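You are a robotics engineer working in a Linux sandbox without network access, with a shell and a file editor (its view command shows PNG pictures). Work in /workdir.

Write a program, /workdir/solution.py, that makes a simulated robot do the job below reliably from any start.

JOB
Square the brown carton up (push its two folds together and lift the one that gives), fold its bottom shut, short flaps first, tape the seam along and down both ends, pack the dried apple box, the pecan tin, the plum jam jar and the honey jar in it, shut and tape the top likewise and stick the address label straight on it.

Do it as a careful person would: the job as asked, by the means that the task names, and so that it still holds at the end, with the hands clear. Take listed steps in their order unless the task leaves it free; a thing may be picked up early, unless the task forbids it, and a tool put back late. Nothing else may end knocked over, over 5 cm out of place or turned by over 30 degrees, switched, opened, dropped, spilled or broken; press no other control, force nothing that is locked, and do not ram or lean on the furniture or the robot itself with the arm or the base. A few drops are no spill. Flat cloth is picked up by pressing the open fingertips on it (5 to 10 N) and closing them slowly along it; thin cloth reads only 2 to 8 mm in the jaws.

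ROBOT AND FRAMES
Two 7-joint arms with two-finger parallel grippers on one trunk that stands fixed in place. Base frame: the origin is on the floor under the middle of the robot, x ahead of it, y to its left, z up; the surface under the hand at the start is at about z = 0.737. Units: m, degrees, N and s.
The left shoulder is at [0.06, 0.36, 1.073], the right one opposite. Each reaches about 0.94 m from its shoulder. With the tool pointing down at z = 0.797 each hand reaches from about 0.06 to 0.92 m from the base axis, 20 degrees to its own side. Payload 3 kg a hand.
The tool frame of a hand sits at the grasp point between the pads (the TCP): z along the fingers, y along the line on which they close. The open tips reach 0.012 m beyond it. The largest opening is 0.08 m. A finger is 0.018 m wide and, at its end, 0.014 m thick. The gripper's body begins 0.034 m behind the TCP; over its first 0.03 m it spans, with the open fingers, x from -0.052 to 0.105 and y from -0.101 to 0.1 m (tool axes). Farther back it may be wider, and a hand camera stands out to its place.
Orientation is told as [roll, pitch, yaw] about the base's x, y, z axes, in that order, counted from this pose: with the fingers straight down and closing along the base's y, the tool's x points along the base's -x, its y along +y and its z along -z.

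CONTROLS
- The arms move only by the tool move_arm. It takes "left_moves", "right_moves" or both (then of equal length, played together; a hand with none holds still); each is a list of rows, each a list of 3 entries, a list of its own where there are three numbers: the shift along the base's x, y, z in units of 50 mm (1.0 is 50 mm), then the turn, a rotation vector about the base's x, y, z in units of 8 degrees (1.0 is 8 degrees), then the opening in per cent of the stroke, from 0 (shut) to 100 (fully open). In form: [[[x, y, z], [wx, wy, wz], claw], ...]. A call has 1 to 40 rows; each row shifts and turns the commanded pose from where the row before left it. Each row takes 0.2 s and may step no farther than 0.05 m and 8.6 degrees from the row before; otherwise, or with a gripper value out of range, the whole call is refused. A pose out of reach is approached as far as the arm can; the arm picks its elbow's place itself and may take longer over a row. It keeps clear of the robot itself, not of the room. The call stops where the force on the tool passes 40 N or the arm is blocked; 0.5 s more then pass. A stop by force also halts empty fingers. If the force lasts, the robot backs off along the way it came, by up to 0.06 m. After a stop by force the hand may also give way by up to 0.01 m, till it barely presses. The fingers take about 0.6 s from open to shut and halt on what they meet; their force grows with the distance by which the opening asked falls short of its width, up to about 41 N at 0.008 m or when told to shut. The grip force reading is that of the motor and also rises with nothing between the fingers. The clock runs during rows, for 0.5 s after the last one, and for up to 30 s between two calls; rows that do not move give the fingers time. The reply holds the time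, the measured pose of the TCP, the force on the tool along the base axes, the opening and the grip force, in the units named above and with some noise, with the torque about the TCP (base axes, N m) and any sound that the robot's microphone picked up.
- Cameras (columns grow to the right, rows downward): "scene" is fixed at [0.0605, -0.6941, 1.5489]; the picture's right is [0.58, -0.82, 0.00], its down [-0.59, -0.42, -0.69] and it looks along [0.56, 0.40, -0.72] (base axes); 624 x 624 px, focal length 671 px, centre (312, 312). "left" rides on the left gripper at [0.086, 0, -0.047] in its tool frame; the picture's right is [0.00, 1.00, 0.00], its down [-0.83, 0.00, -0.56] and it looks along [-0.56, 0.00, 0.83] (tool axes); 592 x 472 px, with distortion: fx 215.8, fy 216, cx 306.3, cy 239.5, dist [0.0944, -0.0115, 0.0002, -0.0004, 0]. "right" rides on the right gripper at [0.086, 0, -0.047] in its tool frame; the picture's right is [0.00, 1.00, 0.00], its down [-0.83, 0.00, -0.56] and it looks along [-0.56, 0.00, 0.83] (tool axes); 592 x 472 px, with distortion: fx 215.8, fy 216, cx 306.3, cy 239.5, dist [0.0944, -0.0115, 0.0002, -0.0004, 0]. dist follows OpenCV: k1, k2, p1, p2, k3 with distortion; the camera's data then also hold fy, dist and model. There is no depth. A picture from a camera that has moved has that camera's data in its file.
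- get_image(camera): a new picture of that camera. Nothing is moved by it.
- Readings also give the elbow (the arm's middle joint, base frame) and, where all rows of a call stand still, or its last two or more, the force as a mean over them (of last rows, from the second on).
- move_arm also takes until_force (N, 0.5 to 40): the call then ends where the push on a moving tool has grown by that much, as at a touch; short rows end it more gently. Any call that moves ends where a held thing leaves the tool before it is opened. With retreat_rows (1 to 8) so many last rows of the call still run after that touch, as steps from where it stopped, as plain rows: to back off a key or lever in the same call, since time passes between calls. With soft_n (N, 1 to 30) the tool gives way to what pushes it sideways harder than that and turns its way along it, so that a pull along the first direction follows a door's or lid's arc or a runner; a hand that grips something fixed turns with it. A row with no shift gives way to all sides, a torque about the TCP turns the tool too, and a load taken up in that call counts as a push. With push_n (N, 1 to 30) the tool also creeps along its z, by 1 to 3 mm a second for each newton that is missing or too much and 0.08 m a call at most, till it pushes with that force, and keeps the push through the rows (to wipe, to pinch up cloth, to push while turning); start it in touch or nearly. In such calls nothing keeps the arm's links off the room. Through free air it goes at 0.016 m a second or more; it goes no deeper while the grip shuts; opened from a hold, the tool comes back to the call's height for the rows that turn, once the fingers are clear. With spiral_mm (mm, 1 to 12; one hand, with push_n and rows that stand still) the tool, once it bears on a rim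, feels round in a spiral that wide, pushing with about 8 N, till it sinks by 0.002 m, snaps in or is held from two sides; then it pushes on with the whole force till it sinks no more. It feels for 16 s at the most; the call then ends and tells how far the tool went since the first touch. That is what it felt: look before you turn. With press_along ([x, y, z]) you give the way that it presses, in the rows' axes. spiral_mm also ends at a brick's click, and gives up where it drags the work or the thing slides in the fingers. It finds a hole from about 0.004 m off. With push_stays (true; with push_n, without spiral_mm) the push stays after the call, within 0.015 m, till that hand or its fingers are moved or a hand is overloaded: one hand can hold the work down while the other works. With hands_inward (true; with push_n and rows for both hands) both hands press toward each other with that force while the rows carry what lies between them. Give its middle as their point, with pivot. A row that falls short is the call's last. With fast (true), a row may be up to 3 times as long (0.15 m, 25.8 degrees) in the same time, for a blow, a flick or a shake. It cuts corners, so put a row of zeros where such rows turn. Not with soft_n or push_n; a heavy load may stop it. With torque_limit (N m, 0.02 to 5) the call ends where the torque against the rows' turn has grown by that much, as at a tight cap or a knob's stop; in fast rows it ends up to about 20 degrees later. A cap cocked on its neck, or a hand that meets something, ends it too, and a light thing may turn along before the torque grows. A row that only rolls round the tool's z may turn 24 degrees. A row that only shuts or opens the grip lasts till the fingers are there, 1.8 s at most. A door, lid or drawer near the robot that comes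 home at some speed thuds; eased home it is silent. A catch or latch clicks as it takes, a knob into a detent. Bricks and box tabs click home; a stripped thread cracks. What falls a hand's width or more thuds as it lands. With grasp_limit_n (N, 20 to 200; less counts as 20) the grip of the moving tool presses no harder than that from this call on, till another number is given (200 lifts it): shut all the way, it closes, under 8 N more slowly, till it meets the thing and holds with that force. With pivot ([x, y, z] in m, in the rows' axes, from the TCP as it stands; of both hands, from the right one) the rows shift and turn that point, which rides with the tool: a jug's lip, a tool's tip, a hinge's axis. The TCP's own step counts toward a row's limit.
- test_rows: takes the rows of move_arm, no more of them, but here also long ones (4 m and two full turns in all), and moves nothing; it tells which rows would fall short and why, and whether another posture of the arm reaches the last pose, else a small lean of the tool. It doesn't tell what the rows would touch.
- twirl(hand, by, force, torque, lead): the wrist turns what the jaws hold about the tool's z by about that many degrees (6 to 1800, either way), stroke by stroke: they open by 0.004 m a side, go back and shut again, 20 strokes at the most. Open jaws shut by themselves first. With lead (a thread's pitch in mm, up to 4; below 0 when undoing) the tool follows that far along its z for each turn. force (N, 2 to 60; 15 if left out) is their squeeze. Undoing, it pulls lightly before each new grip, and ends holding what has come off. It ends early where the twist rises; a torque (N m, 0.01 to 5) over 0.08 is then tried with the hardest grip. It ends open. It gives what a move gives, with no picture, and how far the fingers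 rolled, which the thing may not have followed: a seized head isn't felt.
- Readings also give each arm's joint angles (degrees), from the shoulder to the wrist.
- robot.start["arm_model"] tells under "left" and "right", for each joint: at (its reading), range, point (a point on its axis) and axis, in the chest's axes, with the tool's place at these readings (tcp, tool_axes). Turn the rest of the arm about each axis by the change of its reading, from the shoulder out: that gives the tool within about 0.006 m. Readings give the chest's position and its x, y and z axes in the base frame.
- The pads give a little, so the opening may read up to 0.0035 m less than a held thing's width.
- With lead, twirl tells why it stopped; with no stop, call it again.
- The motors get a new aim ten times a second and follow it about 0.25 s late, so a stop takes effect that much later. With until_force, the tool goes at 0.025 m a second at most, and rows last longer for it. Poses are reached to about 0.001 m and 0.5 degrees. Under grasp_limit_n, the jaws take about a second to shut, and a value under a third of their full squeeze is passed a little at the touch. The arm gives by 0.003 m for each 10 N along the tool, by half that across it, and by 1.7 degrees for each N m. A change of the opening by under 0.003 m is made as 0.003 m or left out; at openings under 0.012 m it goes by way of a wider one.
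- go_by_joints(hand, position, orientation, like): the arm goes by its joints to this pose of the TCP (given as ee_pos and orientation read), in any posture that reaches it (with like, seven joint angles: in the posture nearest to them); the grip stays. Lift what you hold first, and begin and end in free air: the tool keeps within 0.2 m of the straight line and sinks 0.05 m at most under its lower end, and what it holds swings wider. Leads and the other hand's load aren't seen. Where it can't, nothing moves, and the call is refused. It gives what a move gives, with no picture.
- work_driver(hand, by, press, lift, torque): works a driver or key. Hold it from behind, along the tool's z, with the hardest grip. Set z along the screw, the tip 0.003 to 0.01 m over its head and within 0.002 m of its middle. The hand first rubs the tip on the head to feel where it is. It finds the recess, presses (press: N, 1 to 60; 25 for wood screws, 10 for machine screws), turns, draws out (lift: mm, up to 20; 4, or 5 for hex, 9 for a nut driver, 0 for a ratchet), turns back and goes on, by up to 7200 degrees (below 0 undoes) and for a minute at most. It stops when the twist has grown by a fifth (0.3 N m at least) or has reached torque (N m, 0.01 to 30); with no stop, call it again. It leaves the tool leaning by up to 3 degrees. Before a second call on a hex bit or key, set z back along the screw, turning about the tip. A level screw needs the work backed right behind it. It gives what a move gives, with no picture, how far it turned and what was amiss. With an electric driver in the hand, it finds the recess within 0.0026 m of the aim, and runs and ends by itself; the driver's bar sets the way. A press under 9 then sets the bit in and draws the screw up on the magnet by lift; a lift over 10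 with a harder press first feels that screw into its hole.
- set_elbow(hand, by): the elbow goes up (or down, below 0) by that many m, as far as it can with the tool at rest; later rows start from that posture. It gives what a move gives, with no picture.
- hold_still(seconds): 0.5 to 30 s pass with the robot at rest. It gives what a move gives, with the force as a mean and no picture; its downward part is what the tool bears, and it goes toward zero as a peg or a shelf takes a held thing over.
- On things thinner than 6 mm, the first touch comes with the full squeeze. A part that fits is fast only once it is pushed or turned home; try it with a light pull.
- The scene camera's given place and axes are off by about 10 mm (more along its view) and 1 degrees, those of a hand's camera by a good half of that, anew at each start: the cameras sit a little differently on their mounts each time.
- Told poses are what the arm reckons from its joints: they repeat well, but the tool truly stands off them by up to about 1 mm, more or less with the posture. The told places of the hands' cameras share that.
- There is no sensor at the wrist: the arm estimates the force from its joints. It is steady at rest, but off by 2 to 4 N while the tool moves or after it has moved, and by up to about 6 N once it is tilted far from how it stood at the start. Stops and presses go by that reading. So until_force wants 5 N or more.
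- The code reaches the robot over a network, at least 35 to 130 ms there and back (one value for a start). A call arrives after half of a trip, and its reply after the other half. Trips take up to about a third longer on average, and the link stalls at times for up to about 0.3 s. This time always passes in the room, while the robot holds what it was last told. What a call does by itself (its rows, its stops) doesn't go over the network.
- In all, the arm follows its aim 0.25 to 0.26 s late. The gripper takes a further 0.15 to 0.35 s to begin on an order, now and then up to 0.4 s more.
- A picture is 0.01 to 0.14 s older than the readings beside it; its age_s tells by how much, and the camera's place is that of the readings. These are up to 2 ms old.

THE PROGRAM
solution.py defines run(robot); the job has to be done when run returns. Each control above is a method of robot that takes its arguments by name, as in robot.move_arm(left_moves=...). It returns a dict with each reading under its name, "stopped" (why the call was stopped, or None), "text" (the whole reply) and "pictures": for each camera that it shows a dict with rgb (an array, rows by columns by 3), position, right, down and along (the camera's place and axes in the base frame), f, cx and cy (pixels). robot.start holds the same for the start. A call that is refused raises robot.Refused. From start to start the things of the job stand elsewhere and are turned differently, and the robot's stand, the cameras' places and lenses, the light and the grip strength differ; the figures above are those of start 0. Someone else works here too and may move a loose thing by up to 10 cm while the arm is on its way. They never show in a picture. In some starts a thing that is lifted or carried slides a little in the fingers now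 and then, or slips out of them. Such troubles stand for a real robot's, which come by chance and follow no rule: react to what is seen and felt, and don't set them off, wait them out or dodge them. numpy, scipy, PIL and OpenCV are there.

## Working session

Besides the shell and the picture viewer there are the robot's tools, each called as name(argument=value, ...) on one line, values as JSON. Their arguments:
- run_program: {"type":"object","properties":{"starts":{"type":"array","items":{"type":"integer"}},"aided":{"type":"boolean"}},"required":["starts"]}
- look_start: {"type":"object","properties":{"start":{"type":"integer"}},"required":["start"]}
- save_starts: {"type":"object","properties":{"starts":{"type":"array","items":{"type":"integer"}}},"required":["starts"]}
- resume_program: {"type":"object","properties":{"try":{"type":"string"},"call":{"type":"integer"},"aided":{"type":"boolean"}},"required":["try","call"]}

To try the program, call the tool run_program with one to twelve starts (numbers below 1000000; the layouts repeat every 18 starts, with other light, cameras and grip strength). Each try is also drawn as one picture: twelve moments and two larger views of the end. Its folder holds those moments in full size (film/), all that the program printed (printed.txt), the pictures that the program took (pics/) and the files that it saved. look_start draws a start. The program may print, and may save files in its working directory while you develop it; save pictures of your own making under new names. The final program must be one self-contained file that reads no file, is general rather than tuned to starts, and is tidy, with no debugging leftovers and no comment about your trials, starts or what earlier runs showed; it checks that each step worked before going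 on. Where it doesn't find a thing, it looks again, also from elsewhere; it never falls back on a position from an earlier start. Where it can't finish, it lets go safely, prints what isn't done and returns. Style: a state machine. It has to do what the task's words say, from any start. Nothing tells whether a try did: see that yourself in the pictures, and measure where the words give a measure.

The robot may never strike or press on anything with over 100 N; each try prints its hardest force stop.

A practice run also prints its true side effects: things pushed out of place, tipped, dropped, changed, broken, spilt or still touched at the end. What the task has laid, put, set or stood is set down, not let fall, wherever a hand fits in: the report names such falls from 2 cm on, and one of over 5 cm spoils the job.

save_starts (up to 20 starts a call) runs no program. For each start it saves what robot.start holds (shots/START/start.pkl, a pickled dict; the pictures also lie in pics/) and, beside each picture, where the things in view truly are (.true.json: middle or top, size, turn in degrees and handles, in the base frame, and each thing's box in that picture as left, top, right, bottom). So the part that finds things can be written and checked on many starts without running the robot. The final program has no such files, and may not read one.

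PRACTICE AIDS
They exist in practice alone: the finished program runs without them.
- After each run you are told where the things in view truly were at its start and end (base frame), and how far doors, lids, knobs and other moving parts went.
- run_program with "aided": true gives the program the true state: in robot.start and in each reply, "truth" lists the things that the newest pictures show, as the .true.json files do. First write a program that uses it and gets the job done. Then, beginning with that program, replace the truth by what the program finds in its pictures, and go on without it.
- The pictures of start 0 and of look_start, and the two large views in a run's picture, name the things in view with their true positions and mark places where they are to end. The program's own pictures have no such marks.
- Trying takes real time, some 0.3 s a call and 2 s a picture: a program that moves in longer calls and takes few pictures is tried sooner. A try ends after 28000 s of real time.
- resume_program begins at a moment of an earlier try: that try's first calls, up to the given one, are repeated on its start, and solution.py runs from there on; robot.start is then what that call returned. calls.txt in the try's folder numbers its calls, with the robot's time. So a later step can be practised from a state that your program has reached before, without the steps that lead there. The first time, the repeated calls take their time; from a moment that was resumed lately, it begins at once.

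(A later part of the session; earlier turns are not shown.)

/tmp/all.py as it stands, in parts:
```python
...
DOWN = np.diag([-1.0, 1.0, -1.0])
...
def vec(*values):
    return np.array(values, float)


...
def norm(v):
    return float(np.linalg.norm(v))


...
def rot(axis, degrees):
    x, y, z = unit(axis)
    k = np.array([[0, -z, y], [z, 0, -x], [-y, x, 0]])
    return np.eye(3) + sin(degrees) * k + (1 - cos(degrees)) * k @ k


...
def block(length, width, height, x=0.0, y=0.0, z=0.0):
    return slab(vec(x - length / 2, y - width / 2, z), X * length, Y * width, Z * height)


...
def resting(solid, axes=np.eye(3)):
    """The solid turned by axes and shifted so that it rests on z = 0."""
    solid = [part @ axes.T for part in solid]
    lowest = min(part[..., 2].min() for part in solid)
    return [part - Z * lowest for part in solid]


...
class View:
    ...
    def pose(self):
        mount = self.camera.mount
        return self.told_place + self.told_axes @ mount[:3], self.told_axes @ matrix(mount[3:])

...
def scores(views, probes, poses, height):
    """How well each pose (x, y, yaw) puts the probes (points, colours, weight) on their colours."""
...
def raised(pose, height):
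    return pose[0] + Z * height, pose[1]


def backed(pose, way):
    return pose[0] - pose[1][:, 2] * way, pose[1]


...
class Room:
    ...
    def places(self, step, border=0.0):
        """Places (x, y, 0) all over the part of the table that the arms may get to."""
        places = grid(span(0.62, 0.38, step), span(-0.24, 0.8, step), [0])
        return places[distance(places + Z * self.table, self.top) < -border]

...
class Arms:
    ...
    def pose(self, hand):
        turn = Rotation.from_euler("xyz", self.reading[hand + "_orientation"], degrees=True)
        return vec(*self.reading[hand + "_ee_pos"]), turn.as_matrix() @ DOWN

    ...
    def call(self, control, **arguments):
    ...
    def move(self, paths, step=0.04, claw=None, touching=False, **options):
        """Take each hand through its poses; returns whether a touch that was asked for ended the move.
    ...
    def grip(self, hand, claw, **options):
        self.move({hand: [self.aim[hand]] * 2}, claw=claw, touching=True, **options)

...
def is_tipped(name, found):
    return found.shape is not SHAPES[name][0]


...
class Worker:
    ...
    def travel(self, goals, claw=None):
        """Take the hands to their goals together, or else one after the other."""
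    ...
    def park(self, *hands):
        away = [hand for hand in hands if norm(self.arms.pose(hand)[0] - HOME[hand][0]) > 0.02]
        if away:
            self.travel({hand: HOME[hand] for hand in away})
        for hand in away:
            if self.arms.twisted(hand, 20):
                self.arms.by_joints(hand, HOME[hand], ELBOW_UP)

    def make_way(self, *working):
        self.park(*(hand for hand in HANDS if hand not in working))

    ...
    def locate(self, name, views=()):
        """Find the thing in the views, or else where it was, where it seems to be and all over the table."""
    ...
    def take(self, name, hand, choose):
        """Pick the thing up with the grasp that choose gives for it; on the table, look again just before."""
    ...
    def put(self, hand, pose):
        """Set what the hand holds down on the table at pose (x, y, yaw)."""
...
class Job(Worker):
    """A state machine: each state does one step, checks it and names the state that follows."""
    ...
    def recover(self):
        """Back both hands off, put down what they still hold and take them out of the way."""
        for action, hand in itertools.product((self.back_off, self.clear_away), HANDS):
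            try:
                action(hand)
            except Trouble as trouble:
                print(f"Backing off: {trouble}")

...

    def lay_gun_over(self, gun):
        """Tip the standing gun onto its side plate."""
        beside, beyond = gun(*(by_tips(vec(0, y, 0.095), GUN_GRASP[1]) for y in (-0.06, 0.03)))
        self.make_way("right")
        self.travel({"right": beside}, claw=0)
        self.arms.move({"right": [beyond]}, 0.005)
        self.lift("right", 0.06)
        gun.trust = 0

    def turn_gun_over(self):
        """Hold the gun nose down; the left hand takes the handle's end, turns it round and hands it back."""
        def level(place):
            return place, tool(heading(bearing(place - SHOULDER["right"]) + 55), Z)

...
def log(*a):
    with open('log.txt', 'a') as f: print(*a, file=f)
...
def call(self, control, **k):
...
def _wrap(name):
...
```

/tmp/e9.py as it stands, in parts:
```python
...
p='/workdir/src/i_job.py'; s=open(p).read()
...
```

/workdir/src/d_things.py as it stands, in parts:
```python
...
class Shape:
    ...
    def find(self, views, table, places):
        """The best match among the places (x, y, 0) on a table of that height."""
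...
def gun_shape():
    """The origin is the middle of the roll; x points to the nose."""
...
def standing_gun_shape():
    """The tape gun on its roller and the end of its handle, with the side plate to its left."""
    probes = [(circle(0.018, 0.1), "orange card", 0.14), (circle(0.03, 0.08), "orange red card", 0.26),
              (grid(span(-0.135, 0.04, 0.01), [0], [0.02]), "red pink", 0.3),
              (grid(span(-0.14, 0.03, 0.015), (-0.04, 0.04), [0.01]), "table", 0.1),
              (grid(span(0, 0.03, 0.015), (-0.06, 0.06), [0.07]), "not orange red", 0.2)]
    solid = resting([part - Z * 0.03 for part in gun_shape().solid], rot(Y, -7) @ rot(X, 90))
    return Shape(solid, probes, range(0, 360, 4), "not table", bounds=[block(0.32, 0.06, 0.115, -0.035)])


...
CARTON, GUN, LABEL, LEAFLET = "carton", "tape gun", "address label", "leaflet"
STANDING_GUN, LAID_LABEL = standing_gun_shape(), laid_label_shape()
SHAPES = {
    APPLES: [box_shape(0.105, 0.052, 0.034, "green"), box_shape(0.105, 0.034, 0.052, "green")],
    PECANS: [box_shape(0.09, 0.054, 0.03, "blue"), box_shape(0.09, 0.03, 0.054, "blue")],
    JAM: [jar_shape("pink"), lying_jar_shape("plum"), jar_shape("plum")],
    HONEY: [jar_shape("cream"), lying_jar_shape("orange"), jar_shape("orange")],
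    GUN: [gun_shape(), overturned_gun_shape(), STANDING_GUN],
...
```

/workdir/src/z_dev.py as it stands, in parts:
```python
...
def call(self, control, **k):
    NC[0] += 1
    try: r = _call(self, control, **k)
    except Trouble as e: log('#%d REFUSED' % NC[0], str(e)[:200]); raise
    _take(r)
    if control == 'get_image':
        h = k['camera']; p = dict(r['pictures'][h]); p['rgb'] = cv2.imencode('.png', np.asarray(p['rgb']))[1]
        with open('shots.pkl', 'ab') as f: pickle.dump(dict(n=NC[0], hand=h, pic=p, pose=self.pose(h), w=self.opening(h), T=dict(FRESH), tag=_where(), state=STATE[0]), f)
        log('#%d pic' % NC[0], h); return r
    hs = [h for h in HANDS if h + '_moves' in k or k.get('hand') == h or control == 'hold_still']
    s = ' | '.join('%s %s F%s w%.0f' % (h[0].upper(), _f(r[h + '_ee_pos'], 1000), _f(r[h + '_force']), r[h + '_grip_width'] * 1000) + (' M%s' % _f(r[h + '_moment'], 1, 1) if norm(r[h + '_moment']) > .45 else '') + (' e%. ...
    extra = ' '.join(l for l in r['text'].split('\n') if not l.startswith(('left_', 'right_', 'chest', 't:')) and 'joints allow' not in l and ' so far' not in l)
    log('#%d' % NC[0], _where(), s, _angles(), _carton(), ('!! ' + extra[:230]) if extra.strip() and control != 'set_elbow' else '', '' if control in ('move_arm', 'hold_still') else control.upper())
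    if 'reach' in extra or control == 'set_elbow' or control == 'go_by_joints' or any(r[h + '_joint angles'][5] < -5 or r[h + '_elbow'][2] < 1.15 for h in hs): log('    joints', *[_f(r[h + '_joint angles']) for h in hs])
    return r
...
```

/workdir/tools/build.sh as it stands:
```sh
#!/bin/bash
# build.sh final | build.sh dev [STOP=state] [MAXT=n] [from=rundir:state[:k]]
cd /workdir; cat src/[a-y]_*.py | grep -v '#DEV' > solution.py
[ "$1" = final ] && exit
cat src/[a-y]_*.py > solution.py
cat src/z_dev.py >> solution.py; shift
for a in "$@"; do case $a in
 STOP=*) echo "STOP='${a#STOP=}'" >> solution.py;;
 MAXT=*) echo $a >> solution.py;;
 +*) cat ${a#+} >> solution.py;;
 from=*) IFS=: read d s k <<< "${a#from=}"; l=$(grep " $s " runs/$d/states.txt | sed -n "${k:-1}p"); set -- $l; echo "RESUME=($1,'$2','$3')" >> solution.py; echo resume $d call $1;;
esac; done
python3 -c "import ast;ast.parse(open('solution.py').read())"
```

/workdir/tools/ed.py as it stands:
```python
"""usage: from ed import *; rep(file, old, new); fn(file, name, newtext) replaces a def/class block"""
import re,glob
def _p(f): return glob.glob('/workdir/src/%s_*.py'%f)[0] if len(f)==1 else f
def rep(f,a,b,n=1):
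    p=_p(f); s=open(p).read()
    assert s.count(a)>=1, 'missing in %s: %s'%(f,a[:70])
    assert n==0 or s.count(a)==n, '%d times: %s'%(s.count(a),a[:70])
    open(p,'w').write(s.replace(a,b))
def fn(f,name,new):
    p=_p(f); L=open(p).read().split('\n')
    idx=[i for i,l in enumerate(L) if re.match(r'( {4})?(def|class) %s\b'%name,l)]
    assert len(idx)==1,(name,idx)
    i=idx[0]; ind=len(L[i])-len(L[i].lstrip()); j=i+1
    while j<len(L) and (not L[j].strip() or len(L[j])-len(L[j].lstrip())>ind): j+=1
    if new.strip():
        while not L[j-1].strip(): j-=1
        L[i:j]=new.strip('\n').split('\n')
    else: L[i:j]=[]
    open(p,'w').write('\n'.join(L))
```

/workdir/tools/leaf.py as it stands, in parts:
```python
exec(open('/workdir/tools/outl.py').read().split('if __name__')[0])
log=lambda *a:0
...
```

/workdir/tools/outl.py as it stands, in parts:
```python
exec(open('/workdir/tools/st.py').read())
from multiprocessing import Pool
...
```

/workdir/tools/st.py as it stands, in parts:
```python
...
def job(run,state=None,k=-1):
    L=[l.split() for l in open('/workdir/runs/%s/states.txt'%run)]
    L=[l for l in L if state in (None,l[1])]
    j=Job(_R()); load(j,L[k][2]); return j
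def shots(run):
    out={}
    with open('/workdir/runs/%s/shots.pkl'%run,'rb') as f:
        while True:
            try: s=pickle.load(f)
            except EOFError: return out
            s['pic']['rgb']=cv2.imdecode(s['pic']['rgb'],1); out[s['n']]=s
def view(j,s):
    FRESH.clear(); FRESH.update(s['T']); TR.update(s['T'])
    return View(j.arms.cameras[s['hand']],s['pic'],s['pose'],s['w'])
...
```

```bash
cd /workdir && head -50 runs/075_start1033/log.txt | sed -E 's/ [a-z]{2,3}-?[0-9]+\b//g; s/ c[-0-9,]+ y-?[0-9]+ t[0-9]+//' | cut -c1-200; grep -E "held gun|tape |TROUBLE" runs/075_start1033/log.txt
```

```text
== tape_bottom @180 t372 real427
#181 >look L 483,6,1172 F-0,1,0 w80 | R 482,-229,1172 F1,1,-0 w80  
#182 pic left
#183 pic right
   see carton 0.565,-0.111,14.758 [56.6 53. ] trust 0.89 err 2,1 yaw -0.2 |
#184 >park L 369,501,1101 F1,-0,0 w80  
#185 >look R 587,-578,1045 F2,-0,-1 w80  
#186 pic right
   see tape gun 0.716,-0.598,39.324 trust 0.83 shape1 err 3,-3 -0.7 
#187 >take R 627,-636,856 F0,0,1 w80   
#188 pic right
   see tape gun 0.711,-0.597,39.922 trust 0.69 shape1 err -1,-3 -0.1 
#189 >take R 622,-636,836 F0,-0,-0 w48   
#190 take R 622,-637,775 F2,1,-0 w48   
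#191 take R 622,-637,775 F2,1,0 w22   
#192 take R 621,-636,805 F1,1,-5 w22 M-0.2,0.4,0.1   
#193 >turn_gun_over R 526,-213,1199 F2,-1,-4 w22 M0.4,0.3,0.2  
#194 >turn_gun_over R 460,81,1128 F2,-1,-2 w22  
#195 >turn_gun_over L 460,81,1264 F1,1,-0 w56  
#196 turn_gun_over L 460,80,1215 F-0,0,1 w56  
#197 turn_gun_over L 460,80,1215 F-3,-1,2 w22  
#198 turn_gun_over R 459,80,1128 F3,-1,1 w56  
#199 turn_gun_over R 484,-27,1129 F2,-0,1 w56  
#200 turn_gun_over L 460,80,1215 F-0,-0,0 w22  
#201 turn_gun_over R 460,79,1122 F3,-2,0 w56  
#202 turn_gun_over R 460,79,1122 F3,-2,1 w22 M-0.0,0.1,0.5  
#203 turn_gun_over L 460,80,1215 F-0,0,-0 w56  
#204 turn_gun_over L 459,80,1266 F-1,0,-1 w56  
#205 >park L 370,502,1099 F1,0,-1 w56  
#206 >park L 371,501,1099 F1,1,0 w56  SET_ELBOW
    joints -22,-39,-3,150,-2,68,-23
#207 >put R 586,-531,1199 F1,2,-4 w22  
#208 >put R 596,-581,810 F0,2,-5 w22  
#209 put R 595,-582,778 F0,0,-2 w22   
#210 release R 595,-582,777 F0,0,0 w48   
#211 put R 595,-582,848 F1,1,-0 w48  
== tape_bottom @211 t466 real571
#212 >look L 483,6,1172 F2,1,0 w80 | R 481,-229,1173 F1,0,0 w80  
#213 pic left
#214 pic right
   see carton 0.565,-0.111,14.822 [57.1 53.5] trust 0.87 err 2,1 yaw -0.2 |
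#215 >park L 369,500,1100 F0,0,-0 w80  
#216 >look R 408,-152,1072 F-0,-0,0 w80  
#217 pic right
#218 >look R 724,-75,1071 F0,1,1 w80  
#219 pic right
   tape [ 8.6 11.  13.9 15.1] [array([0.7, 1.4], dtype=float32), array([1.3, 1.9], dtype=float32)]
#220 >look R 657,-522,1046 F2,1,-0 w80  
#221 pic right
   see tape gun 0.667,-0.524,23.666 trust 0.84 shape0 err 1,1 -0.3 
   see tape gun 0.716,-0.598,39.324 trust 0.83 shape1 err 3,-3 -0.7 
   see tape gun 0.711,-0.597,39.922 trust 0.69 shape1 err -1,-3 -0.1 
   tape [ 8.6 11.  13.9 15.1] [array([0.7, 1.4], dtype=float32), array([1.3, 1.9], dtype=float32)]
   see tape gun 0.667,-0.524,23.666 trust 0.84 shape0 err 1,1 -0.3 
   see tape gun 0.666,-0.524,23.004 trust 0.80 shape0 err 0,0 -1.0 
   held gun [-0.4  2.9 -0.4] 0.58 true [-0.4 -0.  -0.4]
#240 lay_tape R 763,-62,1080 F3,0,-2 w22 M-0.2,-0.0,0.5 lw88 c583,-195,885 y15 t90  
#241 lay_tape R 761,-62,1080 F3,0,-2 w22 M-0.1,0.2,0.4 lw88 c583,-195,885 y15 t90  
#245 lay_tape R 741,-68,1127 F7,1,-1 w22 M0.3,-0.7,0.3 lw88 c583,-195,885 y15 t90 !! heard: rip 
#246 lay_tape R 660,-89,1146 F3,-1,-3 w22 M-0.1,0.4,0.5 lw88 c583,-195,885 y15 t90 !! heard: rip 
#247 lay_tape R 660,-90,1144 F2,-1,1 w22 e11 lw88 c583,-195,885 y15 t90 !! stopped in row 6 (right hand): the force on the tool changed by as much as was asked; the commanded pose now lies on the row's line, as far along as the tool got 
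#248 lay_tape R 650,-91,1134 F3,-0,7 w22 M-0.0,0.5,0.2 lw88 c583,-195,885 y15 t90 !! heard: rip 
#249 lay_tape L 517,-124,988 F0,0,-1 w80 lw88 c583,-195,885 y15 t90  
#250 lay_tape L 478,21,1006 F0,0,-0 w80 lw88 c583,-195,885 y15 t90  
#256 lay_tape R 346,-172,1095 F2,-1,4 w22 M-0.2,-0.3,0.6 lw88 c583,-194,885 y15 t90 !! heard: rip, rip, rip 
#257 lay_tape R 291,-186,1064 F3,-1,-2 w22 lw88 c583,-194,885 y15 t90 !! heard: rip 
#262 lay_tape R 299,-183,1028 F-3,-2,-1 w22 M-0.5,1.0,0.3 lw88 c584,-194,885 y15 t90 !! heard: rip 
#263 lay_tape R 314,-180,1042 F-2,-2,-1 w22 M-0.6,0.8,0.2 lw88 c584,-194,885 y15 t90  
#264 lay_tape R 322,-177,1048 F-2,-2,-4 w22 M-0.4,1.2,0.0 lw88 c584,-194,885 y15 t90  
#265 lay_tape R 330,-175,1054 F-2,-2,-4 w22 M-0.2,1.0,0.2 lw88 c584,-194,885 y15 t90  
#266 lay_tape R 338,-173,1060 F-4,-2,-2 w22 M-0.5,1.1,-0.1 lw88 c584,-194,885 y15 t90 !! heard: snap 
   tape [52.7 55.6 55.7 56.1] [array([61.8, 67.7], dtype=float32), array([31.8, 34.8], dtype=float32)]
   see tape gun 0.666,-0.521,23.803 trust 0.86 shape0 err 0,2 -0.2 
```

```bash
cd /workdir && cat > exp/gundrop.py <<'EOF'

def lay_out(self):
    A = self.arms; T = self.room.table; rng = np.random.default_rng(int(1e5 * T) + self.visits['lay_out'])
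    g = self.locate(GUN)
    if g.shape is STANDING_GUN:
        self.lay_gun_over(g); return "lay_out"
    self.take(GUN, "right", gun_grasp)
    f = self.held["right"][1]
    if is_tipped(GUN, f):
        self.turn_gun_over(); self.park("left"); self.put("right", self.gun_place.pose); return "lay_out"
    if norm((f.pose - self.gun_place.pose)[:2]) > .02:
        self.put("right", self.gun_place.pose); return "lay_out"
    if self.visits['lay_out'] > 11: self.put("right", self.gun_place.pose); raise SystemExit
    h = rng.uniform(.06, .25); p = A.pose("right")
    A.move({"right": [raised(p, h)]})
    A.claw["right"] = 45
    A.call("move_arm", right_moves=[[[0, 0, .5], [0, 0, 0], 45]] * 4)
    log('SLIP h %.2f' % (h + .06)); A.aim["right"] = A.pose("right"); self.recover()
    return "lay_out"
Job.lay_out = lay_out; _wrap('lay_out')
EOF
tools/build.sh dev MAXT=1 +exp/gundrop.py
```

```text
(no output)
```

run_program(starts=[1033,1022,1038], aided=true)

```text
start 1033: the program ran to its end; ended at 289 s after 153 calls; force stops 0; side effects: none; picture: runs/076_start1033/film.png
truly, at the start (base frame, m): brown carton middle [0.65, -0.17, 0.75], turned -122.0 degrees; dried apple box middle [0.461, 0.055, 0.765], turned -97.0 degrees; brown carton inside top [0.612, -0.146, 0.837], turned -122.0 degrees; pecan tin middle [0.513, 0.206, 0.763], turned 119.0 degrees; plum jam jar middle [0.414, 0.244, 0.777], turned 98.0 degrees; honey jar middle [0.452, -0.094, 0.777], turned -88.0 degrees; address label middle [0.697, 0.105, 0.823], turned -69.0 degrees; brown carton back wall middle [0.561, -0.314, 0.76], turned to 178.0 degrees (shut 90.0, open 0.0); brown carton back top flap middle [0.641, -0.364, 0.76], turned to 0.0 degrees (shut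 90.0, open 0.0); brown carton right wall middle [0.542, -0.344, 0.753], turned to 2.0 degrees (shut 90.0, open 0.0); brown carton right top flap middle [0.619, -0.391, 0.753], turned to -0.0 degrees (shut 90.0, open 0.0); brown carton back bottom flap middle [0.481, -0.265, 0.76], turned to 0.0 degrees (shut 90.0, open 0.0); brown carton right bottom flap middle [0.466, -0.297, 0.753], turned to -0.0 degrees (shut 90.0, open 0.0); label feeder middle [0.722, 0.114, 0.786], turned -69.0 degrees; red tape gun middle [0.637, -0.544, 0.777], turned 23.0 degrees; brown carton front top flap middle [0.73, -0.219, 0.75], turned to 0.0 degrees (shut 90.0, open 0.0)
truly, at the end (base frame, m): dried apple box middle [0.461, 0.055, 0.765], turned -97.0 degrees; brown carton inside top [0.618, -0.141, 0.837], turned -127.0 degrees; pecan tin middle [0.513, 0.206, 0.763], turned 119.0 degrees; plum jam jar middle [0.414, 0.244, 0.777], turned 98.0 degrees; honey jar middle [0.452, -0.094, 0.777], turned -88.0 degrees; address label middle [0.697, 0.105, 0.823], turned -69.0 degrees; red tape gun middle [0.637, -0.546, 0.777], turned 23.0 degrees; brown carton right top flap middle [0.6, -0.385, 0.753], turned to 0.0 degrees (shut 90.0, open 0.0); brown carton back top flap middle [0.625, -0.36, 0.759], turned to 0.4 degrees (shut 90.0, open 0.0); brown carton right wall middle [0.529, -0.331, 0.753], turned to 2.0 degrees (shut 90.0, open 0.0); brown carton back wall middle [0.55, -0.303, 0.76], turned to 178.0 degrees (shut 90.0, open 0.0); brown carton right bottom flap middle [0.457, -0.276, 0.753], turned to 0.0 degrees (shut 90.0, open 0.0); brown carton back bottom flap middle [0.476, -0.246, 0.76], turned to 0.0 degrees (shut 90.0, open 0.0); brown carton front top flap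 middle [0.728, -0.225, 0.75], turned to 0.2 degrees (shut 90.0, open 0.0); strainer hopper middle [0.62, 0.583, 0.784], turned -87.0 degrees; brown carton left top flap middle [0.746, -0.195, 0.757], turned to 0.0 degrees (shut 90.0, open 0.0)
truly, parts that move: brown carton back wall turns from 90 (shut) to 0 (open) degrees: 178 at the start, 178 to 178 on the way, 178 at the end; brown carton back top flap turns from 90 (shut) to 0 (open) degrees: 0 at the start, 0 to 0.4 on the way, 0.4 at the end; brown carton right wall turns from 90 (shut) to 0 (open) degrees: 2 at the start, 2 to 2 on the way, 2 at the end; brown carton right top flap turns from 90 (shut) to 0 (open) degrees: -0 at the start, -0 to 0.2 on the way, 0 at the end; brown carton back bottom flap turns from 90 (shut) to 0 (open) degrees: 0 at the start, 0 to 0 on the way, 0 at the end; brown carton right bottom flap turns from 90 (shut) to 0 (open) degrees: -0 at the start, -0 to -0 on the way, 0 at the end; brown carton front top flap turns from 90 (shut) to 0 (open) degrees: 0 at the start, 0 to 0.2 on the way, 0.2 at the end; brown carton left bottom flap turns from 90 (shut) to 0 (open) degrees: 0 at the start, 0 to 0 on the way, 0 at the end

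start 1022: the program ran to its end; ended at 279 s after 156 calls; force stops 0; side effects: none; picture: runs/076_start1022/film.png
truly, at the start (base frame, m): brown carton middle [0.48, -0.347, 0.735], turned -83.0 degrees; dried apple box middle [0.462, 0.089, 0.751], turned -113.0 degrees; brown carton inside top [0.436, -0.353, 0.822], turned -83.0 degrees; pecan tin middle [0.577, -0.002, 0.749], turned 118.0 degrees; plum jam jar middle [0.489, -0.14, 0.762], turned -73.0 degrees; honey jar middle [0.435, -0.057, 0.762], turned -179.0 degrees; address label middle [0.701, -0.041, 0.809], turned -99.0 degrees; brown carton back wall middle [0.5, -0.516, 0.745], turned to 178.0 degrees (shut 90.0, open 0.0); brown carton back top flap middle [0.594, -0.504, 0.745], turned to 0.0 degrees (shut 90.0, open 0.0); brown carton back bottom flap middle [0.407, -0.527, 0.745], turned to 0.0 degrees (shut 90.0, open 0.0); brown carton right bottom flap middle [0.415, -0.562, 0.738], turned to -0.0 degrees (shut 90.0, open 0.0); brown carton left wall middle [0.476, -0.312, 0.742], turned to 2.0 degrees (shut 90.0, open 0.0); brown carton front top flap middle [0.573, -0.336, 0.735], turned to 0.0 degrees (shut 90.0, open 0.0); brown carton front bottom flap middle [0.387, -0.358, 0.735], turned to 0.0 degrees (shut 90.0, open 0.0); brown carton left top flap middle [0.565, -0.301, 0.742], turned to 0.0 degrees (shut 90.0, open 0.0); label feeder middle [0.727, -0.045, 0.771], turned -99.0 degrees
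truly, at the end (base frame, m): brown carton middle [0.477, -0.343, 0.74], turned -82.0 degrees; dried apple box middle [0.462, 0.089, 0.751], turned -113.0 degrees; brown carton inside top [0.433, -0.351, 0.826], turned -82.0 degrees; pecan tin middle [0.577, -0.002, 0.749], turned 118.0 degrees; plum jam jar middle [0.489, -0.14, 0.762], turned -73.0 degrees; honey jar middle [0.435, -0.057, 0.762], turned -179.0 degrees; address label middle [0.701, -0.041, 0.809], turned -99.0 degrees; red tape gun middle [0.564, -0.644, 0.785], turned 0.0 degrees; brown carton right bottom flap middle [0.415, -0.558, 0.735], turned to 0.0 degrees (shut 90.0, open 0.0); brown carton back bottom flap middle [0.406, -0.524, 0.743], turned to 0.3 degrees (shut 90.0, open 0.0); brown carton back wall middle [0.499, -0.511, 0.743], turned to 178.0 degrees (shut 90.0, open 0.0); strainer hopper middle [0.721, 0.425, 0.77], turned -96.0 degrees; label feeder middle [0.727, -0.045, 0.771], turned -99.0 degrees; brown carton back top flap middle [0.592, -0.499, 0.743], turned to 0.0 degrees (shut 90.0, open 0.0)
truly, parts that move: brown carton back wall turns from 90 (shut) to 0 (open) degrees: 178 at the start, 178 to 178 on the way, 178 at the end; brown carton back top flap turns from 90 (shut) to 0 (open) degrees: 0 at the start, 0 to 0 on the way, 0 at the end; brown carton back bottom flap turns from 90 (shut) to 0 (open) degrees: 0 at the start, 0 to 0.4 on the way, 0.3 at the end; brown carton right bottom flap turns from 90 (shut) to 0 (open) degrees: -0 at the start, -0.1 to -0 on the way, 0 at the end; brown carton left wall turns from 90 (shut) to 0 (open) degrees: 2 at the start, 2 to 2 on the way, 2 at the end; brown carton front top flap turns from 90 (shut) to 0 (open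) degrees: 0 at the start, -0.1 to 0 on the way, -0.1 at the end; brown carton front bottom flap turns from 90 (shut) to 0 (open) degrees: 0 at the start, -0.1 to 0 on the way, -0.1 at the end; brown carton left top flap turns from 90 (shut) to 0 (open) degrees: 0 at the start, 0 to 0.1 on the way, 0.1 at the end
Trying to make room for the carton: stopped in row 4 (right hand): the held thing left the tool; the commanded pose is now the measured one

start 1038: the program ran to its end; ended at 411 s after 222 calls; force stops 0; side effects: none; picture: runs/076_start1038/film.png
truly, at the start (base frame, m): brown carton middle [0.66, -0.108, 0.742], turned -106.0 degrees; dried apple box middle [0.57, 0.244, 0.757], turned -69.0 degrees; brown carton inside top [0.617, -0.095, 0.829], turned -106.0 degrees; pecan tin middle [0.696, 0.29, 0.755], turned 52.0 degrees; plum jam jar middle [0.684, 0.108, 0.769], turned -157.0 degrees; honey jar middle [0.526, 0.099, 0.769], turned -76.0 degrees; address label middle [0.852, 0.122, 0.815], turned -62.0 degrees; brown carton back bottom flap middle [0.523, -0.245, 0.752], turned to 0.0 degrees (shut 90.0, open 0.0); brown carton right bottom flap middle [0.517, -0.28, 0.745], turned to -0.0 degrees (shut 90.0, open 0.0); brown carton back wall middle [0.613, -0.271, 0.752], turned to 178.0 degrees (shut 90.0, open 0.0); brown carton right wall middle [0.603, -0.305, 0.745], turned to 2.0 degrees (shut 90.0, open 0.0); brown carton front bottom flap middle [0.569, -0.082, 0.742], turned to 0.0 degrees (shut 90.0, open 0.0); brown carton back top flap middle [0.703, -0.297, 0.752], turned to 0.0 degrees (shut 90.0, open 0.0); brown carton right top flap middle [0.69, -0.329, 0.745], turned to -0.0 degrees (shut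 90.0, open 0.0); brown carton left bottom flap middle [0.583, -0.049, 0.749], turned to 0.0 degrees (shut 90.0, open 0.0); brown carton left wall middle [0.669, -0.074, 0.749], turned to 2.0 degrees (shut 90.0, open 0.0)
truly, at the end (base frame, m): dried apple box middle [0.57, 0.244, 0.757], turned -69.0 degrees; brown carton inside top [0.617, -0.095, 0.829], turned -106.0 degrees; pecan tin middle [0.696, 0.29, 0.755], turned 52.0 degrees; plum jam jar middle [0.684, 0.108, 0.769], turned -157.0 degrees; honey jar middle [0.526, 0.099, 0.769], turned -76.0 degrees; address label middle [0.852, 0.122, 0.815], turned -62.0 degrees; red tape gun middle [0.728, -0.504, 0.769], turned 0.0 degrees; brown carton right top flap middle [0.69, -0.329, 0.745], turned to -0.0 degrees (shut 90.0, open 0.0); brown carton back top flap middle [0.703, -0.297, 0.752], turned to 0.0 degrees (shut 90.0, open 0.0); brown carton right wall middle [0.603, -0.305, 0.745], turned to 2.0 degrees (shut 90.0, open 0.0); brown carton back wall middle [0.613, -0.271, 0.752], turned to 178.0 degrees (shut 90.0, open 0.0); brown carton right bottom flap middle [0.517, -0.28, 0.745], turned to -0.0 degrees (shut 90.0, open 0.0); brown carton back bottom flap middle [0.523, -0.245, 0.752], turned to 0.0 degrees (shut 90.0, open 0.0); brown carton front top flap middle [0.75, -0.133, 0.742], turned to 0.0 degrees (shut 90.0, open 0.0); brown carton left top flap middle [0.756, -0.099, 0.749], turned to 0.0 degrees (shut 90.0, open 0.0)
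truly, parts that move: brown carton back bottom flap turns from 90 (shut) to 0 (open) degrees: 0 at the start, 0 to 0 on the way, 0 at the end; brown carton right bottom flap turns from 90 (shut) to 0 (open) degrees: -0 at the start, -0 to -0 on the way, -0 at the end; brown carton back wall turns from 90 (shut) to 0 (open) degrees: 178 at the start, 178 to 178 on the way, 178 at the end; brown carton right wall turns from 90 (shut) to 0 (open) degrees: 2 at the start, 2 to 2 on the way, 2 at the end; brown carton front bottom flap turns from 90 (shut) to 0 (open) degrees: 0 at the start, 0 to 0 on the way, 0 at the end; brown carton back top flap turns from 90 (shut) to 0 (open) degrees: 0 at the start, 0 to 0 on the way, 0 at the end; brown carton right top flap turns from 90 (shut) to 0 (open) degrees: -0 at the start, -0 to -0 on the way, -0 at the end; brown carton left bottom flap turns from 90 (shut) to 0 (open) degrees: 0 at the start, 0 to 0 on the way, 0 at the end
Trying to make room for the carton: stopped in row 4 (right hand): the held thing left the tool; the commanded pose is now the measured one
```

```bash
cd /workdir && for s in 1033 1022 1038; do echo "## $s"; grep -E "SLIP|see tape|TROUBLE|>lay_gun|>turn_gun|END" runs/076_start$s/log.txt | sed -E 's/   see tape gun //; s/trust //; s/^#([0-9]+) >(lay|turn).*/\1\2/; s/shape/s/; s/(\.[0-9][0-9])[0-9]/\1/g' | cut -c1-50 | tr '\n' '|'; echo; done
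```

```text
## 1033
0.66,-0.52,23.37 0.78 s0 err -2,-1 0.4 |0.66,-0.52,23.31 0.78 s0 err -2,-1 0.3 |0.66,-0.52,23.33 0.84 s0 err 1,1 0.3 |0.66,-0.52,22.94 0.81 s0 err -2,0 -0.1 |SLIP h 0.23|0.66,-0.52,27.71 0.83 s0 err 0,1 -0.3 |0.65,-0.52,27.19 0.81 s0 err -2,-0 -0.8 |SLIP h 0.27|0.70,-0.69,345.71 0.75 s2 err -2,-1 -0.3 |57lay|0.73,-0.62,4.47 0.63 s2 err 24,2 -1.5 |62lay|0.69,-0.56,23.22 0.70 s2 err -3,1 -0.8 |67lay|0.66,-0.49,44.02 0.69 s2 err -2,0 -1.0 |72lay|0.58,-0.44,55.80 0.80 s0 err -2,0 -0.2 |0.59,-0.43,54.71 0.72 s0 err 9,11 -1.3 |0.59,-0.44,54.98 0.74 s0 err 4,5 -1.0 |0.66,-0.52,25.06 0.86 s0 err 0,1 0.1 |0.66,-0.52,24.57 0.81 s0 err 1,1 -0.4 |SLIP h 0.14|0.65,-0.57,-0.40 0.84 s0 err 1,0 -0.4 |0.65,-0.57,-0.82 0.80 s0 err -2,1 -0.8 |0.66,-0.52,23.74 0.85 s0 err 0,1 -0.3 |0.66,-0.52,23.19 0.82 s0 err -2,-1 -0.8 |SLIP h 0.27|0.72,-0.52,9.25 0.73 s0 err -0,-1 -0.7 |0.72,-0.52,9.06 0.77 s0 err -2,0 -0.9 |0.66,-0.52,23.24 0.83 s0 err 0,1 0.2 |0.66,-0.52,22.76 0.81 s0 err -2,0 -0.2 |END lay_out t289 real327|
## 1022
0.62,-0.69,-0.83 0.84 s0 err 2,1 0.2 |0.62,-0.69,-0.78 0.84 s0 err 2,1 0.2 |0.62,-0.69,-0.54 0.82 s0 err 2,2 0.5 |0.62,-0.69,-1.00 0.80 s0 err -1,1 -0.0 |SLIP h 0.22|0.54,-0.75,6.77 0.80 s0 err 2,2 0.8 |0.54,-0.75,6.10 0.79 s0 err 3,2 0.1 |TROUBLE lay_out stopped in row 4 (right hand): the|0.54,-0.76,5.19 0.84 s0 err 2,3 0.2 |0.54,-0.76,4.68 0.80 s0 err -1,1 -0.3 |0.62,-0.69,-0.74 0.83 s0 err 2,2 0.3 |0.62,-0.69,-1.24 0.82 s0 err 3,1 -0.2 |SLIP h 0.23|0.60,-0.74,-0.57 0.83 s0 err 2,2 0.4 |0.60,-0.74,-0.88 0.80 s0 err -2,1 0.1 |0.62,-0.69,-0.11 0.83 s0 err 1,2 0.9 |0.62,-0.69,-0.68 0.80 s0 err 2,1 0.3 |SLIP h 0.17|0.59,-0.74,321.00 0.80 s0 err 3,1 0.0 |0.59,-0.74,320.59 0.79 s0 err 2,-1 -0.4 |0.62,-0.69,0.06 0.82 s0 err 1,2 0.1 |0.62,-0.69,-0.38 0.81 s0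 err -2,1 -0.4 |SLIP h 0.22|0.58,-0.71,340.37 0.62 s2 err 4,2 2.4 |0.58,-0.71,342.86 0.56 s2 err 1,3 4.9 |0.58,-0.71,340.58 0.63 s2 err 4,2 2.6 |134lay|0.59,-0.63,2.01 0.61 s2 err -5,5 2.0 |0.60,-0.64,3.55 0.51 s2 err 1,2 3.6 |0.59,-0.63,3.33 0.59 s2 err -3,5 3.3 |0.59,-0.62,5.34 0.59 s2 err -7,16 5.3 |0.51,-0.27,287.16 0.50 s2 err -81,369 -72.8 |0.50,-0.26,274.66 0.49 s2 err -91,378 -85.3 |0.44,-0.29,251.27 0.49 s2 err -153,352 71.3 |0.43,-0.28,252.86 0.42 s2 err -166,356 72.9 |0.41,-0.02,121.16 0.33 s2 err -185,615 -58.8 |TROUBLE lay_out the tape gun is nowhere to be seen|END lay_out t278 real307|
## 1038
0.76,-0.49,0.08 0.88 s0 err 1,-1 0.1 |0.76,-0.49,-0.04 0.88 s0 err 1,-1 -0.0 |0.76,-0.49,0.00 0.88 s0 err -0,1 0.0 |0.75,-0.49,-0.20 0.83 s0 err -3,1 -0.2 |SLIP h 0.19|0.74,-0.51,15.81 0.86 s0 err 0,1 -0.2 |0.74,-0.51,15.60 0.83 s0 err -3,0 -0.4 |0.76,-0.49,-0.07 0.87 s0 err -0,1 -0.1 |0.76,-0.49,-0.34 0.84 s0 err -2,1 -0.3 |SLIP h 0.13|0.76,-0.49,-1.46 0.88 s0 err 0,-0 -0.5 |0.76,-0.49,-1.72 0.83 s0 err -2,-0 -0.7 |SLIP h 0.23|0.71,-0.55,47.10 0.84 s1 err 1,-0 -0.9 |0.72,-0.54,47.85 0.73 s1 err 5,8 -0.1 |0.71,-0.55,46.96 0.68 s1 err -3,-1 -0.0 |93turn|94turn|0.76,-0.49,359.86 0.89 s0 err 1,1 -0.1 |0.76,-0.49,-0.24 0.83 s0 err -2,1 -0.2 |SLIP h 0.29|0.78,-0.50,19.04 0.88 s0 err 2,0 0.0 |0.77,-0.50,19.02 0.83 s0 err -2,-0 0.0 |SLIP h 0.23|0.78,-0.52,12.22 0.85 s0 err 0,0 0.2 |0.78,-0.52,11.90 0.82 s0 err -2,-0 -0.1 |0.76,-0.49,359.36 0.88 s0 err 0,0 0.4 |0.76,-0.49,-0.77 0.83 s0 err -2,1 0.2 |SLIP h 0.23|0.76,-0.49,352.91 0.87 s0 err 1,0 -0.1 |0.75,-0.49,352.65 0.83 s0 err -3,1 -0.3 |SLIP h 0.16|0.75,-0.50,-5.53 0.87 s0 err 0,1 0.5 |0.75,-0.50,354.03 0.83 s0 err -2,1 0.0 |SLIP h 0.30|0.75,-0.51,352.77 0.88 s0 err 1,-0 -0.2 |0.75,-0.51,352.55 0.83 s0 err -2,1 -0.4 |TROUBLE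 lay_out stopped in row 4 (right hand): the|0.75,-0.52,351.85 0.87 s0 err 1,-0 -0.2 |0.74,-0.52,351.59 0.83 s0 err -3,1 -0.4 |0.76,-0.49,360.15 0.87 s0 err 1,-0 0.2 |0.76,-0.49,0.05 0.84 s0 err -2,0 0.0 |END lay_out t411 real481|
```

```bash
cd /workdir && cat > /tmp/e.py <<'EOF'
import sys; sys.path.insert(0,'/workdir/tools')
from ed import *
rep('d','''    solid = resting([part - Z * 0.03 for part in gun_shape().solid], rot(Y, -7) @ rot(X, 90))
''','''    parts = gun_shape().solid + [block(0.11, 0.058, 0.002, -0.022, -0.016)]
    solid = resting([part - Z * 0.03 for part in parts], rot(Y, -7) @ rot(X, 90))
''')
fn('i','lay_gun_over','''
    def lay_gun_over(self, gun):
        """Take the standing gun by the top of its roll and tip it onto its side plate."""
        path = gun(*((Y * 0.026 + rot(X, -tip) @ vec(0, -0.026, 0.102), rot(X, -tip) @ DOWN) for tip in range(0, 51, 10)))
        self.make_way("right")
        self.travel({"right": raised(path[0], 0.04)}, claw=100)
        self.arms.move({"right": path[:1]}, 0.01)
        self.arms.grip("right", 0, grasp_limit_n=20)
        self.arms.move({"right": path}, 0.01)
        self.arms.grip("right", 100, grasp_limit_n=200)
        self.arms.move({"right": [backed(path[-1], 0.06)]}, 0.005)
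        gun.trust = 0
''')
EOF
python3 /tmp/e.py; cat > /tmp/t.py <<'EOF'
exec(open('/workdir/tools/st.py').read())
log=lambda *a:0
for run in ('074_start1033','076_start1033','076_start1022'):
    j=job(run); S=shots(run)
    for n in S:
        t=S[n]['T'].get('red tape gun')
        if not t or not 60<t['tilt']<120: continue
        v=view(j,S[n]); P=j.room.places(.01)
        F=[s.find([v],j.room.table,P) for s in SHAPES[GUN]]; b=F[2]
        print(run,n,['%.2f'%f.trust for f in F], t['centre'][2]-j.room.table,t['tilt'], np.array([scores([v],[p],b.pose[None],j.room.table)[0]/p[2] for p in b.shape.probes]))
EOF
python3 /tmp/t.py
```

```text
074_start1033 42 ['0.31', '0.59', '0.81'] 0.045599989658276385 90 [0.7 1.  1.  1.  1. ]
074_start1033 44 ['0.29', '0.59', '0.79'] 0.045599989658276385 90 [0.9 0.9 1.  1.  1. ]
074_start1033 52 ['0.08', '0.23', '0.33'] 0.045599989658276385 90 [0.9 1.  0.  0.6 1. ]
074_start1033 54 ['0.08', '0.23', '0.31'] 0.045599989658276385 90 [1.  1.  0.  0.6 1. ]
074_start1033 56 ['0.05', '0.25', '0.31'] 0.045599989658276385 90 [1.  1.  0.  0.9 1. ]
074_start1033 59 ['0.31', '0.58', '0.76'] 0.045599989658276385 90 [0.7 0.8 1.  1.  1. ]
074_start1033 61 ['0.28', '0.50', '0.83'] 0.045599989658276385 90 [0.7 0.9 1.  1.  1. ]
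074_start1033 69 ['0.08', '0.23', '0.31'] 0.045599989658276385 90 [1.  1.  0.  0.8 1. ]
074_start1033 71 ['0.08', '0.21', '0.32'] 0.045599989658276385 90 [0.9 1.  0.  0.9 0.9]
074_start1033 73 ['0.04', '0.24', '0.32'] 0.045599989658276385 90 [1. 1. 0. 1. 1.]
074_start1033 76 ['0.31', '0.59', '0.79'] 0.045599989658276385 90 [0.7 1.  1.  1.  1. ]
074_start1033 78 ['0.29', '0.58', '0.80'] 0.045599989658276385 90 [0.7 0.9 1.  1.  1. ]
074_start1033 86 ['0.08', '0.22', '0.31'] 0.045599989658276385 90 [0.9 0.9 0.  1.  1. ]
074_start1033 88 ['0.08', '0.22', '0.32'] 0.045599989658276385 90 [1.  1.  0.  0.8 1. ]
074_start1033 90 ['0.05', '0.25', '0.33'] 0.045599989658276385 90 [1.  1.  0.  0.9 1. ]
074_start1033 93 ['0.30', '0.57', '0.75'] 0.045599989658276385 90 [0.7 0.8 1.  1.  1. ]
074_start1033 95 ['0.29', '0.60', '0.85'] 0.045599989658276385 90 [0.9 0.9 1.  1.  1. ]
074_start1033 103 ['0.08', '0.22', '0.33'] 0.045599989658276385 90 [0.9 1.  0.  0.6 1. ]
074_start1033 105 ['0.08', '0.21', '0.32'] 0.045599989658276385 90 [1.  1.  0.  0.8 1. ]
074_start1033 107 ['0.01', '0.25', '0.32'] 0.045599989658276385 90 [1. 1. 0. 1. 1.]
076_start1033 56 ['0.34', '0.50', '0.79'] 0.045803545297511294 90 [0.9 0.9 1.  1.  1. ]
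076_start1033 61 ['0.31', '0.50', '0.74'] 0.045803545297511294 90 [1.  0.8 1.  1.  1. ]
076_start1033 66 ['0.24', '0.44', '0.69'] 0.045803545297511294 90 [0.9 0.7 0.9 1.  1. ]
076_start1033 71 ['0.26', '0.55', '0.70'] 0.045803545297511294 90 [1.  0.7 1.  1.  1. ]
076_start1022 129 ['0.28', '0.29', '0.73'] 0.05049195429679365 90 [1.  0.8 1.  0.6 1. ]
076_start1022 131 ['0.53', '0.49', '0.64'] 0.05049195429679365 90 [0.9 1.  1.  0.8 0.9]
076_start1022 133 ['0.28', '0.31', '0.62'] 0.05049195429679365 90 [1.  0.4 1.  0.7 1. ]
076_start1022 138 ['0.26', '0.60', '0.68'] 0.05049195429679365 90 [1.  0.8 1.  0.5 1. ]
076_start1022 140 ['0.50', '0.39', '0.58'] 0.05049195429679365 90 [0.8 0.7 1.  0.5 1. ]
076_start1022 142 ['0.41', '0.51', '0.66'] 0.05049195429679365 90 [1.  1.  1.  0.5 1. ]
076_start1022 144 ['0.30', '0.61', '0.64'] 0.05049195429679365 90 [1.  1.  0.9 0.5 1. ]
076_start1022 152 ['0.11', '0.31', '0.55'] 0.05049195429679365 90 [0.7 1.  0.7 1.  1. ]
076_start1022 154 ['0.10', '0.44', '0.48'] 0.05049195429679365 90 [0.6 1.  0.6 0.7 0.7]
076_start1022 156 ['0.09', '0.41', '0.38'] 0.05049195429679365 90 [0.1 0.3 0.6 1.  1. ]
```

```bash
cd /workdir && grep "^==" runs/074_start1033/log.txt | head -4; cat >> exp/gundrop.py <<'EOF'
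Job.MOST_VISITS['lay_out'] = 2
EOF
tools/build.sh dev MAXT=1 +exp/gundrop.py from=074_start1033:lay_out:2
```

```text
== survey @0 t0 real0
== lay_out @26 t54 real61
== lay_out @40 t79 real89
== lay_out @57 t112 real123
resume 074_start1033 call 40
```

resume_program(try="074_start1033", call=40, aided=true)

```text
start 1033: the program ran to its end; ended at 124 s after 23 calls; force stops 0; side effects: none; picture: runs/077_start1033/film.png
truly, at the start (base frame, m): brown carton middle [0.65, -0.17, 0.75], turned -122.0 degrees; dried apple box middle [0.461, 0.055, 0.765], turned -97.0 degrees; brown carton inside top [0.612, -0.146, 0.837], turned -122.0 degrees; pecan tin middle [0.513, 0.206, 0.763], turned 119.0 degrees; plum jam jar middle [0.414, 0.244, 0.777], turned 98.0 degrees; honey jar middle [0.452, -0.094, 0.777], turned -88.0 degrees; address label middle [0.697, 0.105, 0.823], turned -69.0 degrees; brown carton back wall middle [0.561, -0.314, 0.76], turned to 178.0 degrees (shut 90.0, open 0.0); brown carton back top flap middle [0.641, -0.364, 0.76], turned to 0.0 degrees (shut 90.0, open 0.0); brown carton right wall middle [0.542, -0.344, 0.753], turned to 2.0 degrees (shut 90.0, open 0.0); brown carton right top flap middle [0.619, -0.391, 0.753], turned to -0.0 degrees (shut 90.0, open 0.0); brown carton back bottom flap middle [0.481, -0.265, 0.76], turned to 0.0 degrees (shut 90.0, open 0.0); brown carton right bottom flap middle [0.466, -0.297, 0.753], turned to -0.0 degrees (shut 90.0, open 0.0); label feeder middle [0.722, 0.114, 0.786], turned -69.0 degrees; red tape gun middle [0.637, -0.544, 0.777], turned 23.0 degrees; brown carton front top flap middle [0.73, -0.219, 0.75], turned to 0.0 degrees (shut 90.0, open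 0.0)
truly, at the end (base frame, m): brown carton middle [0.65, -0.17, 0.75], turned -122.0 degrees; dried apple box middle [0.461, 0.055, 0.765], turned -97.0 degrees; brown carton inside top [0.612, -0.146, 0.837], turned -122.0 degrees; pecan tin middle [0.513, 0.206, 0.763], turned 119.0 degrees; plum jam jar middle [0.414, 0.244, 0.777], turned 98.0 degrees; honey jar middle [0.452, -0.094, 0.777], turned -88.0 degrees; address label middle [0.697, 0.105, 0.823], turned -69.0 degrees; strainer hopper middle [0.62, 0.583, 0.784], turned -87.0 degrees; red tape gun middle [0.635, -0.546, 0.777], turned 23.0 degrees
truly, parts that move: brown carton back wall turns from 90 (shut) to 0 (open) degrees: 178 at the start, 178 to 178 on the way, 178 at the end; brown carton back top flap turns from 90 (shut) to 0 (open) degrees: 0 at the start, 0 to 0 on the way, 0 at the end; brown carton right wall turns from 90 (shut) to 0 (open) degrees: 2 at the start, 2 to 2 on the way, 2 at the end; brown carton right top flap turns from 90 (shut) to 0 (open) degrees: -0 at the start, -0 to -0 on the way, -0 at the end; brown carton back bottom flap turns from 90 (shut) to 0 (open) degrees: 0 at the start, 0 to 0 on the way, 0 at the end; brown carton right bottom flap turns from 90 (shut) to 0 (open) degrees: -0 at the start, -0 to -0 on the way, -0 at the end; brown carton front top flap turns from 90 (shut) to 0 (open) degrees: 0 at the start, 0 to 0 on the way, 0 at the end; brown carton left bottom flap turns from 90 (shut) to 0 (open) degrees: 0 at the start, 0 to 0 on the way, 0 at the end
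Not done: make room for the carton; square the carton up; stand it bottom up; fold the bottom's short flaps; turn it for taping; fold the bottom's long flaps; tape the bottom; turn it upright; open it for packing; pack the goods; see that they are all in; fold the top's short flaps; fold the top's long flaps; tape the top; lay the label on; press the label down
```

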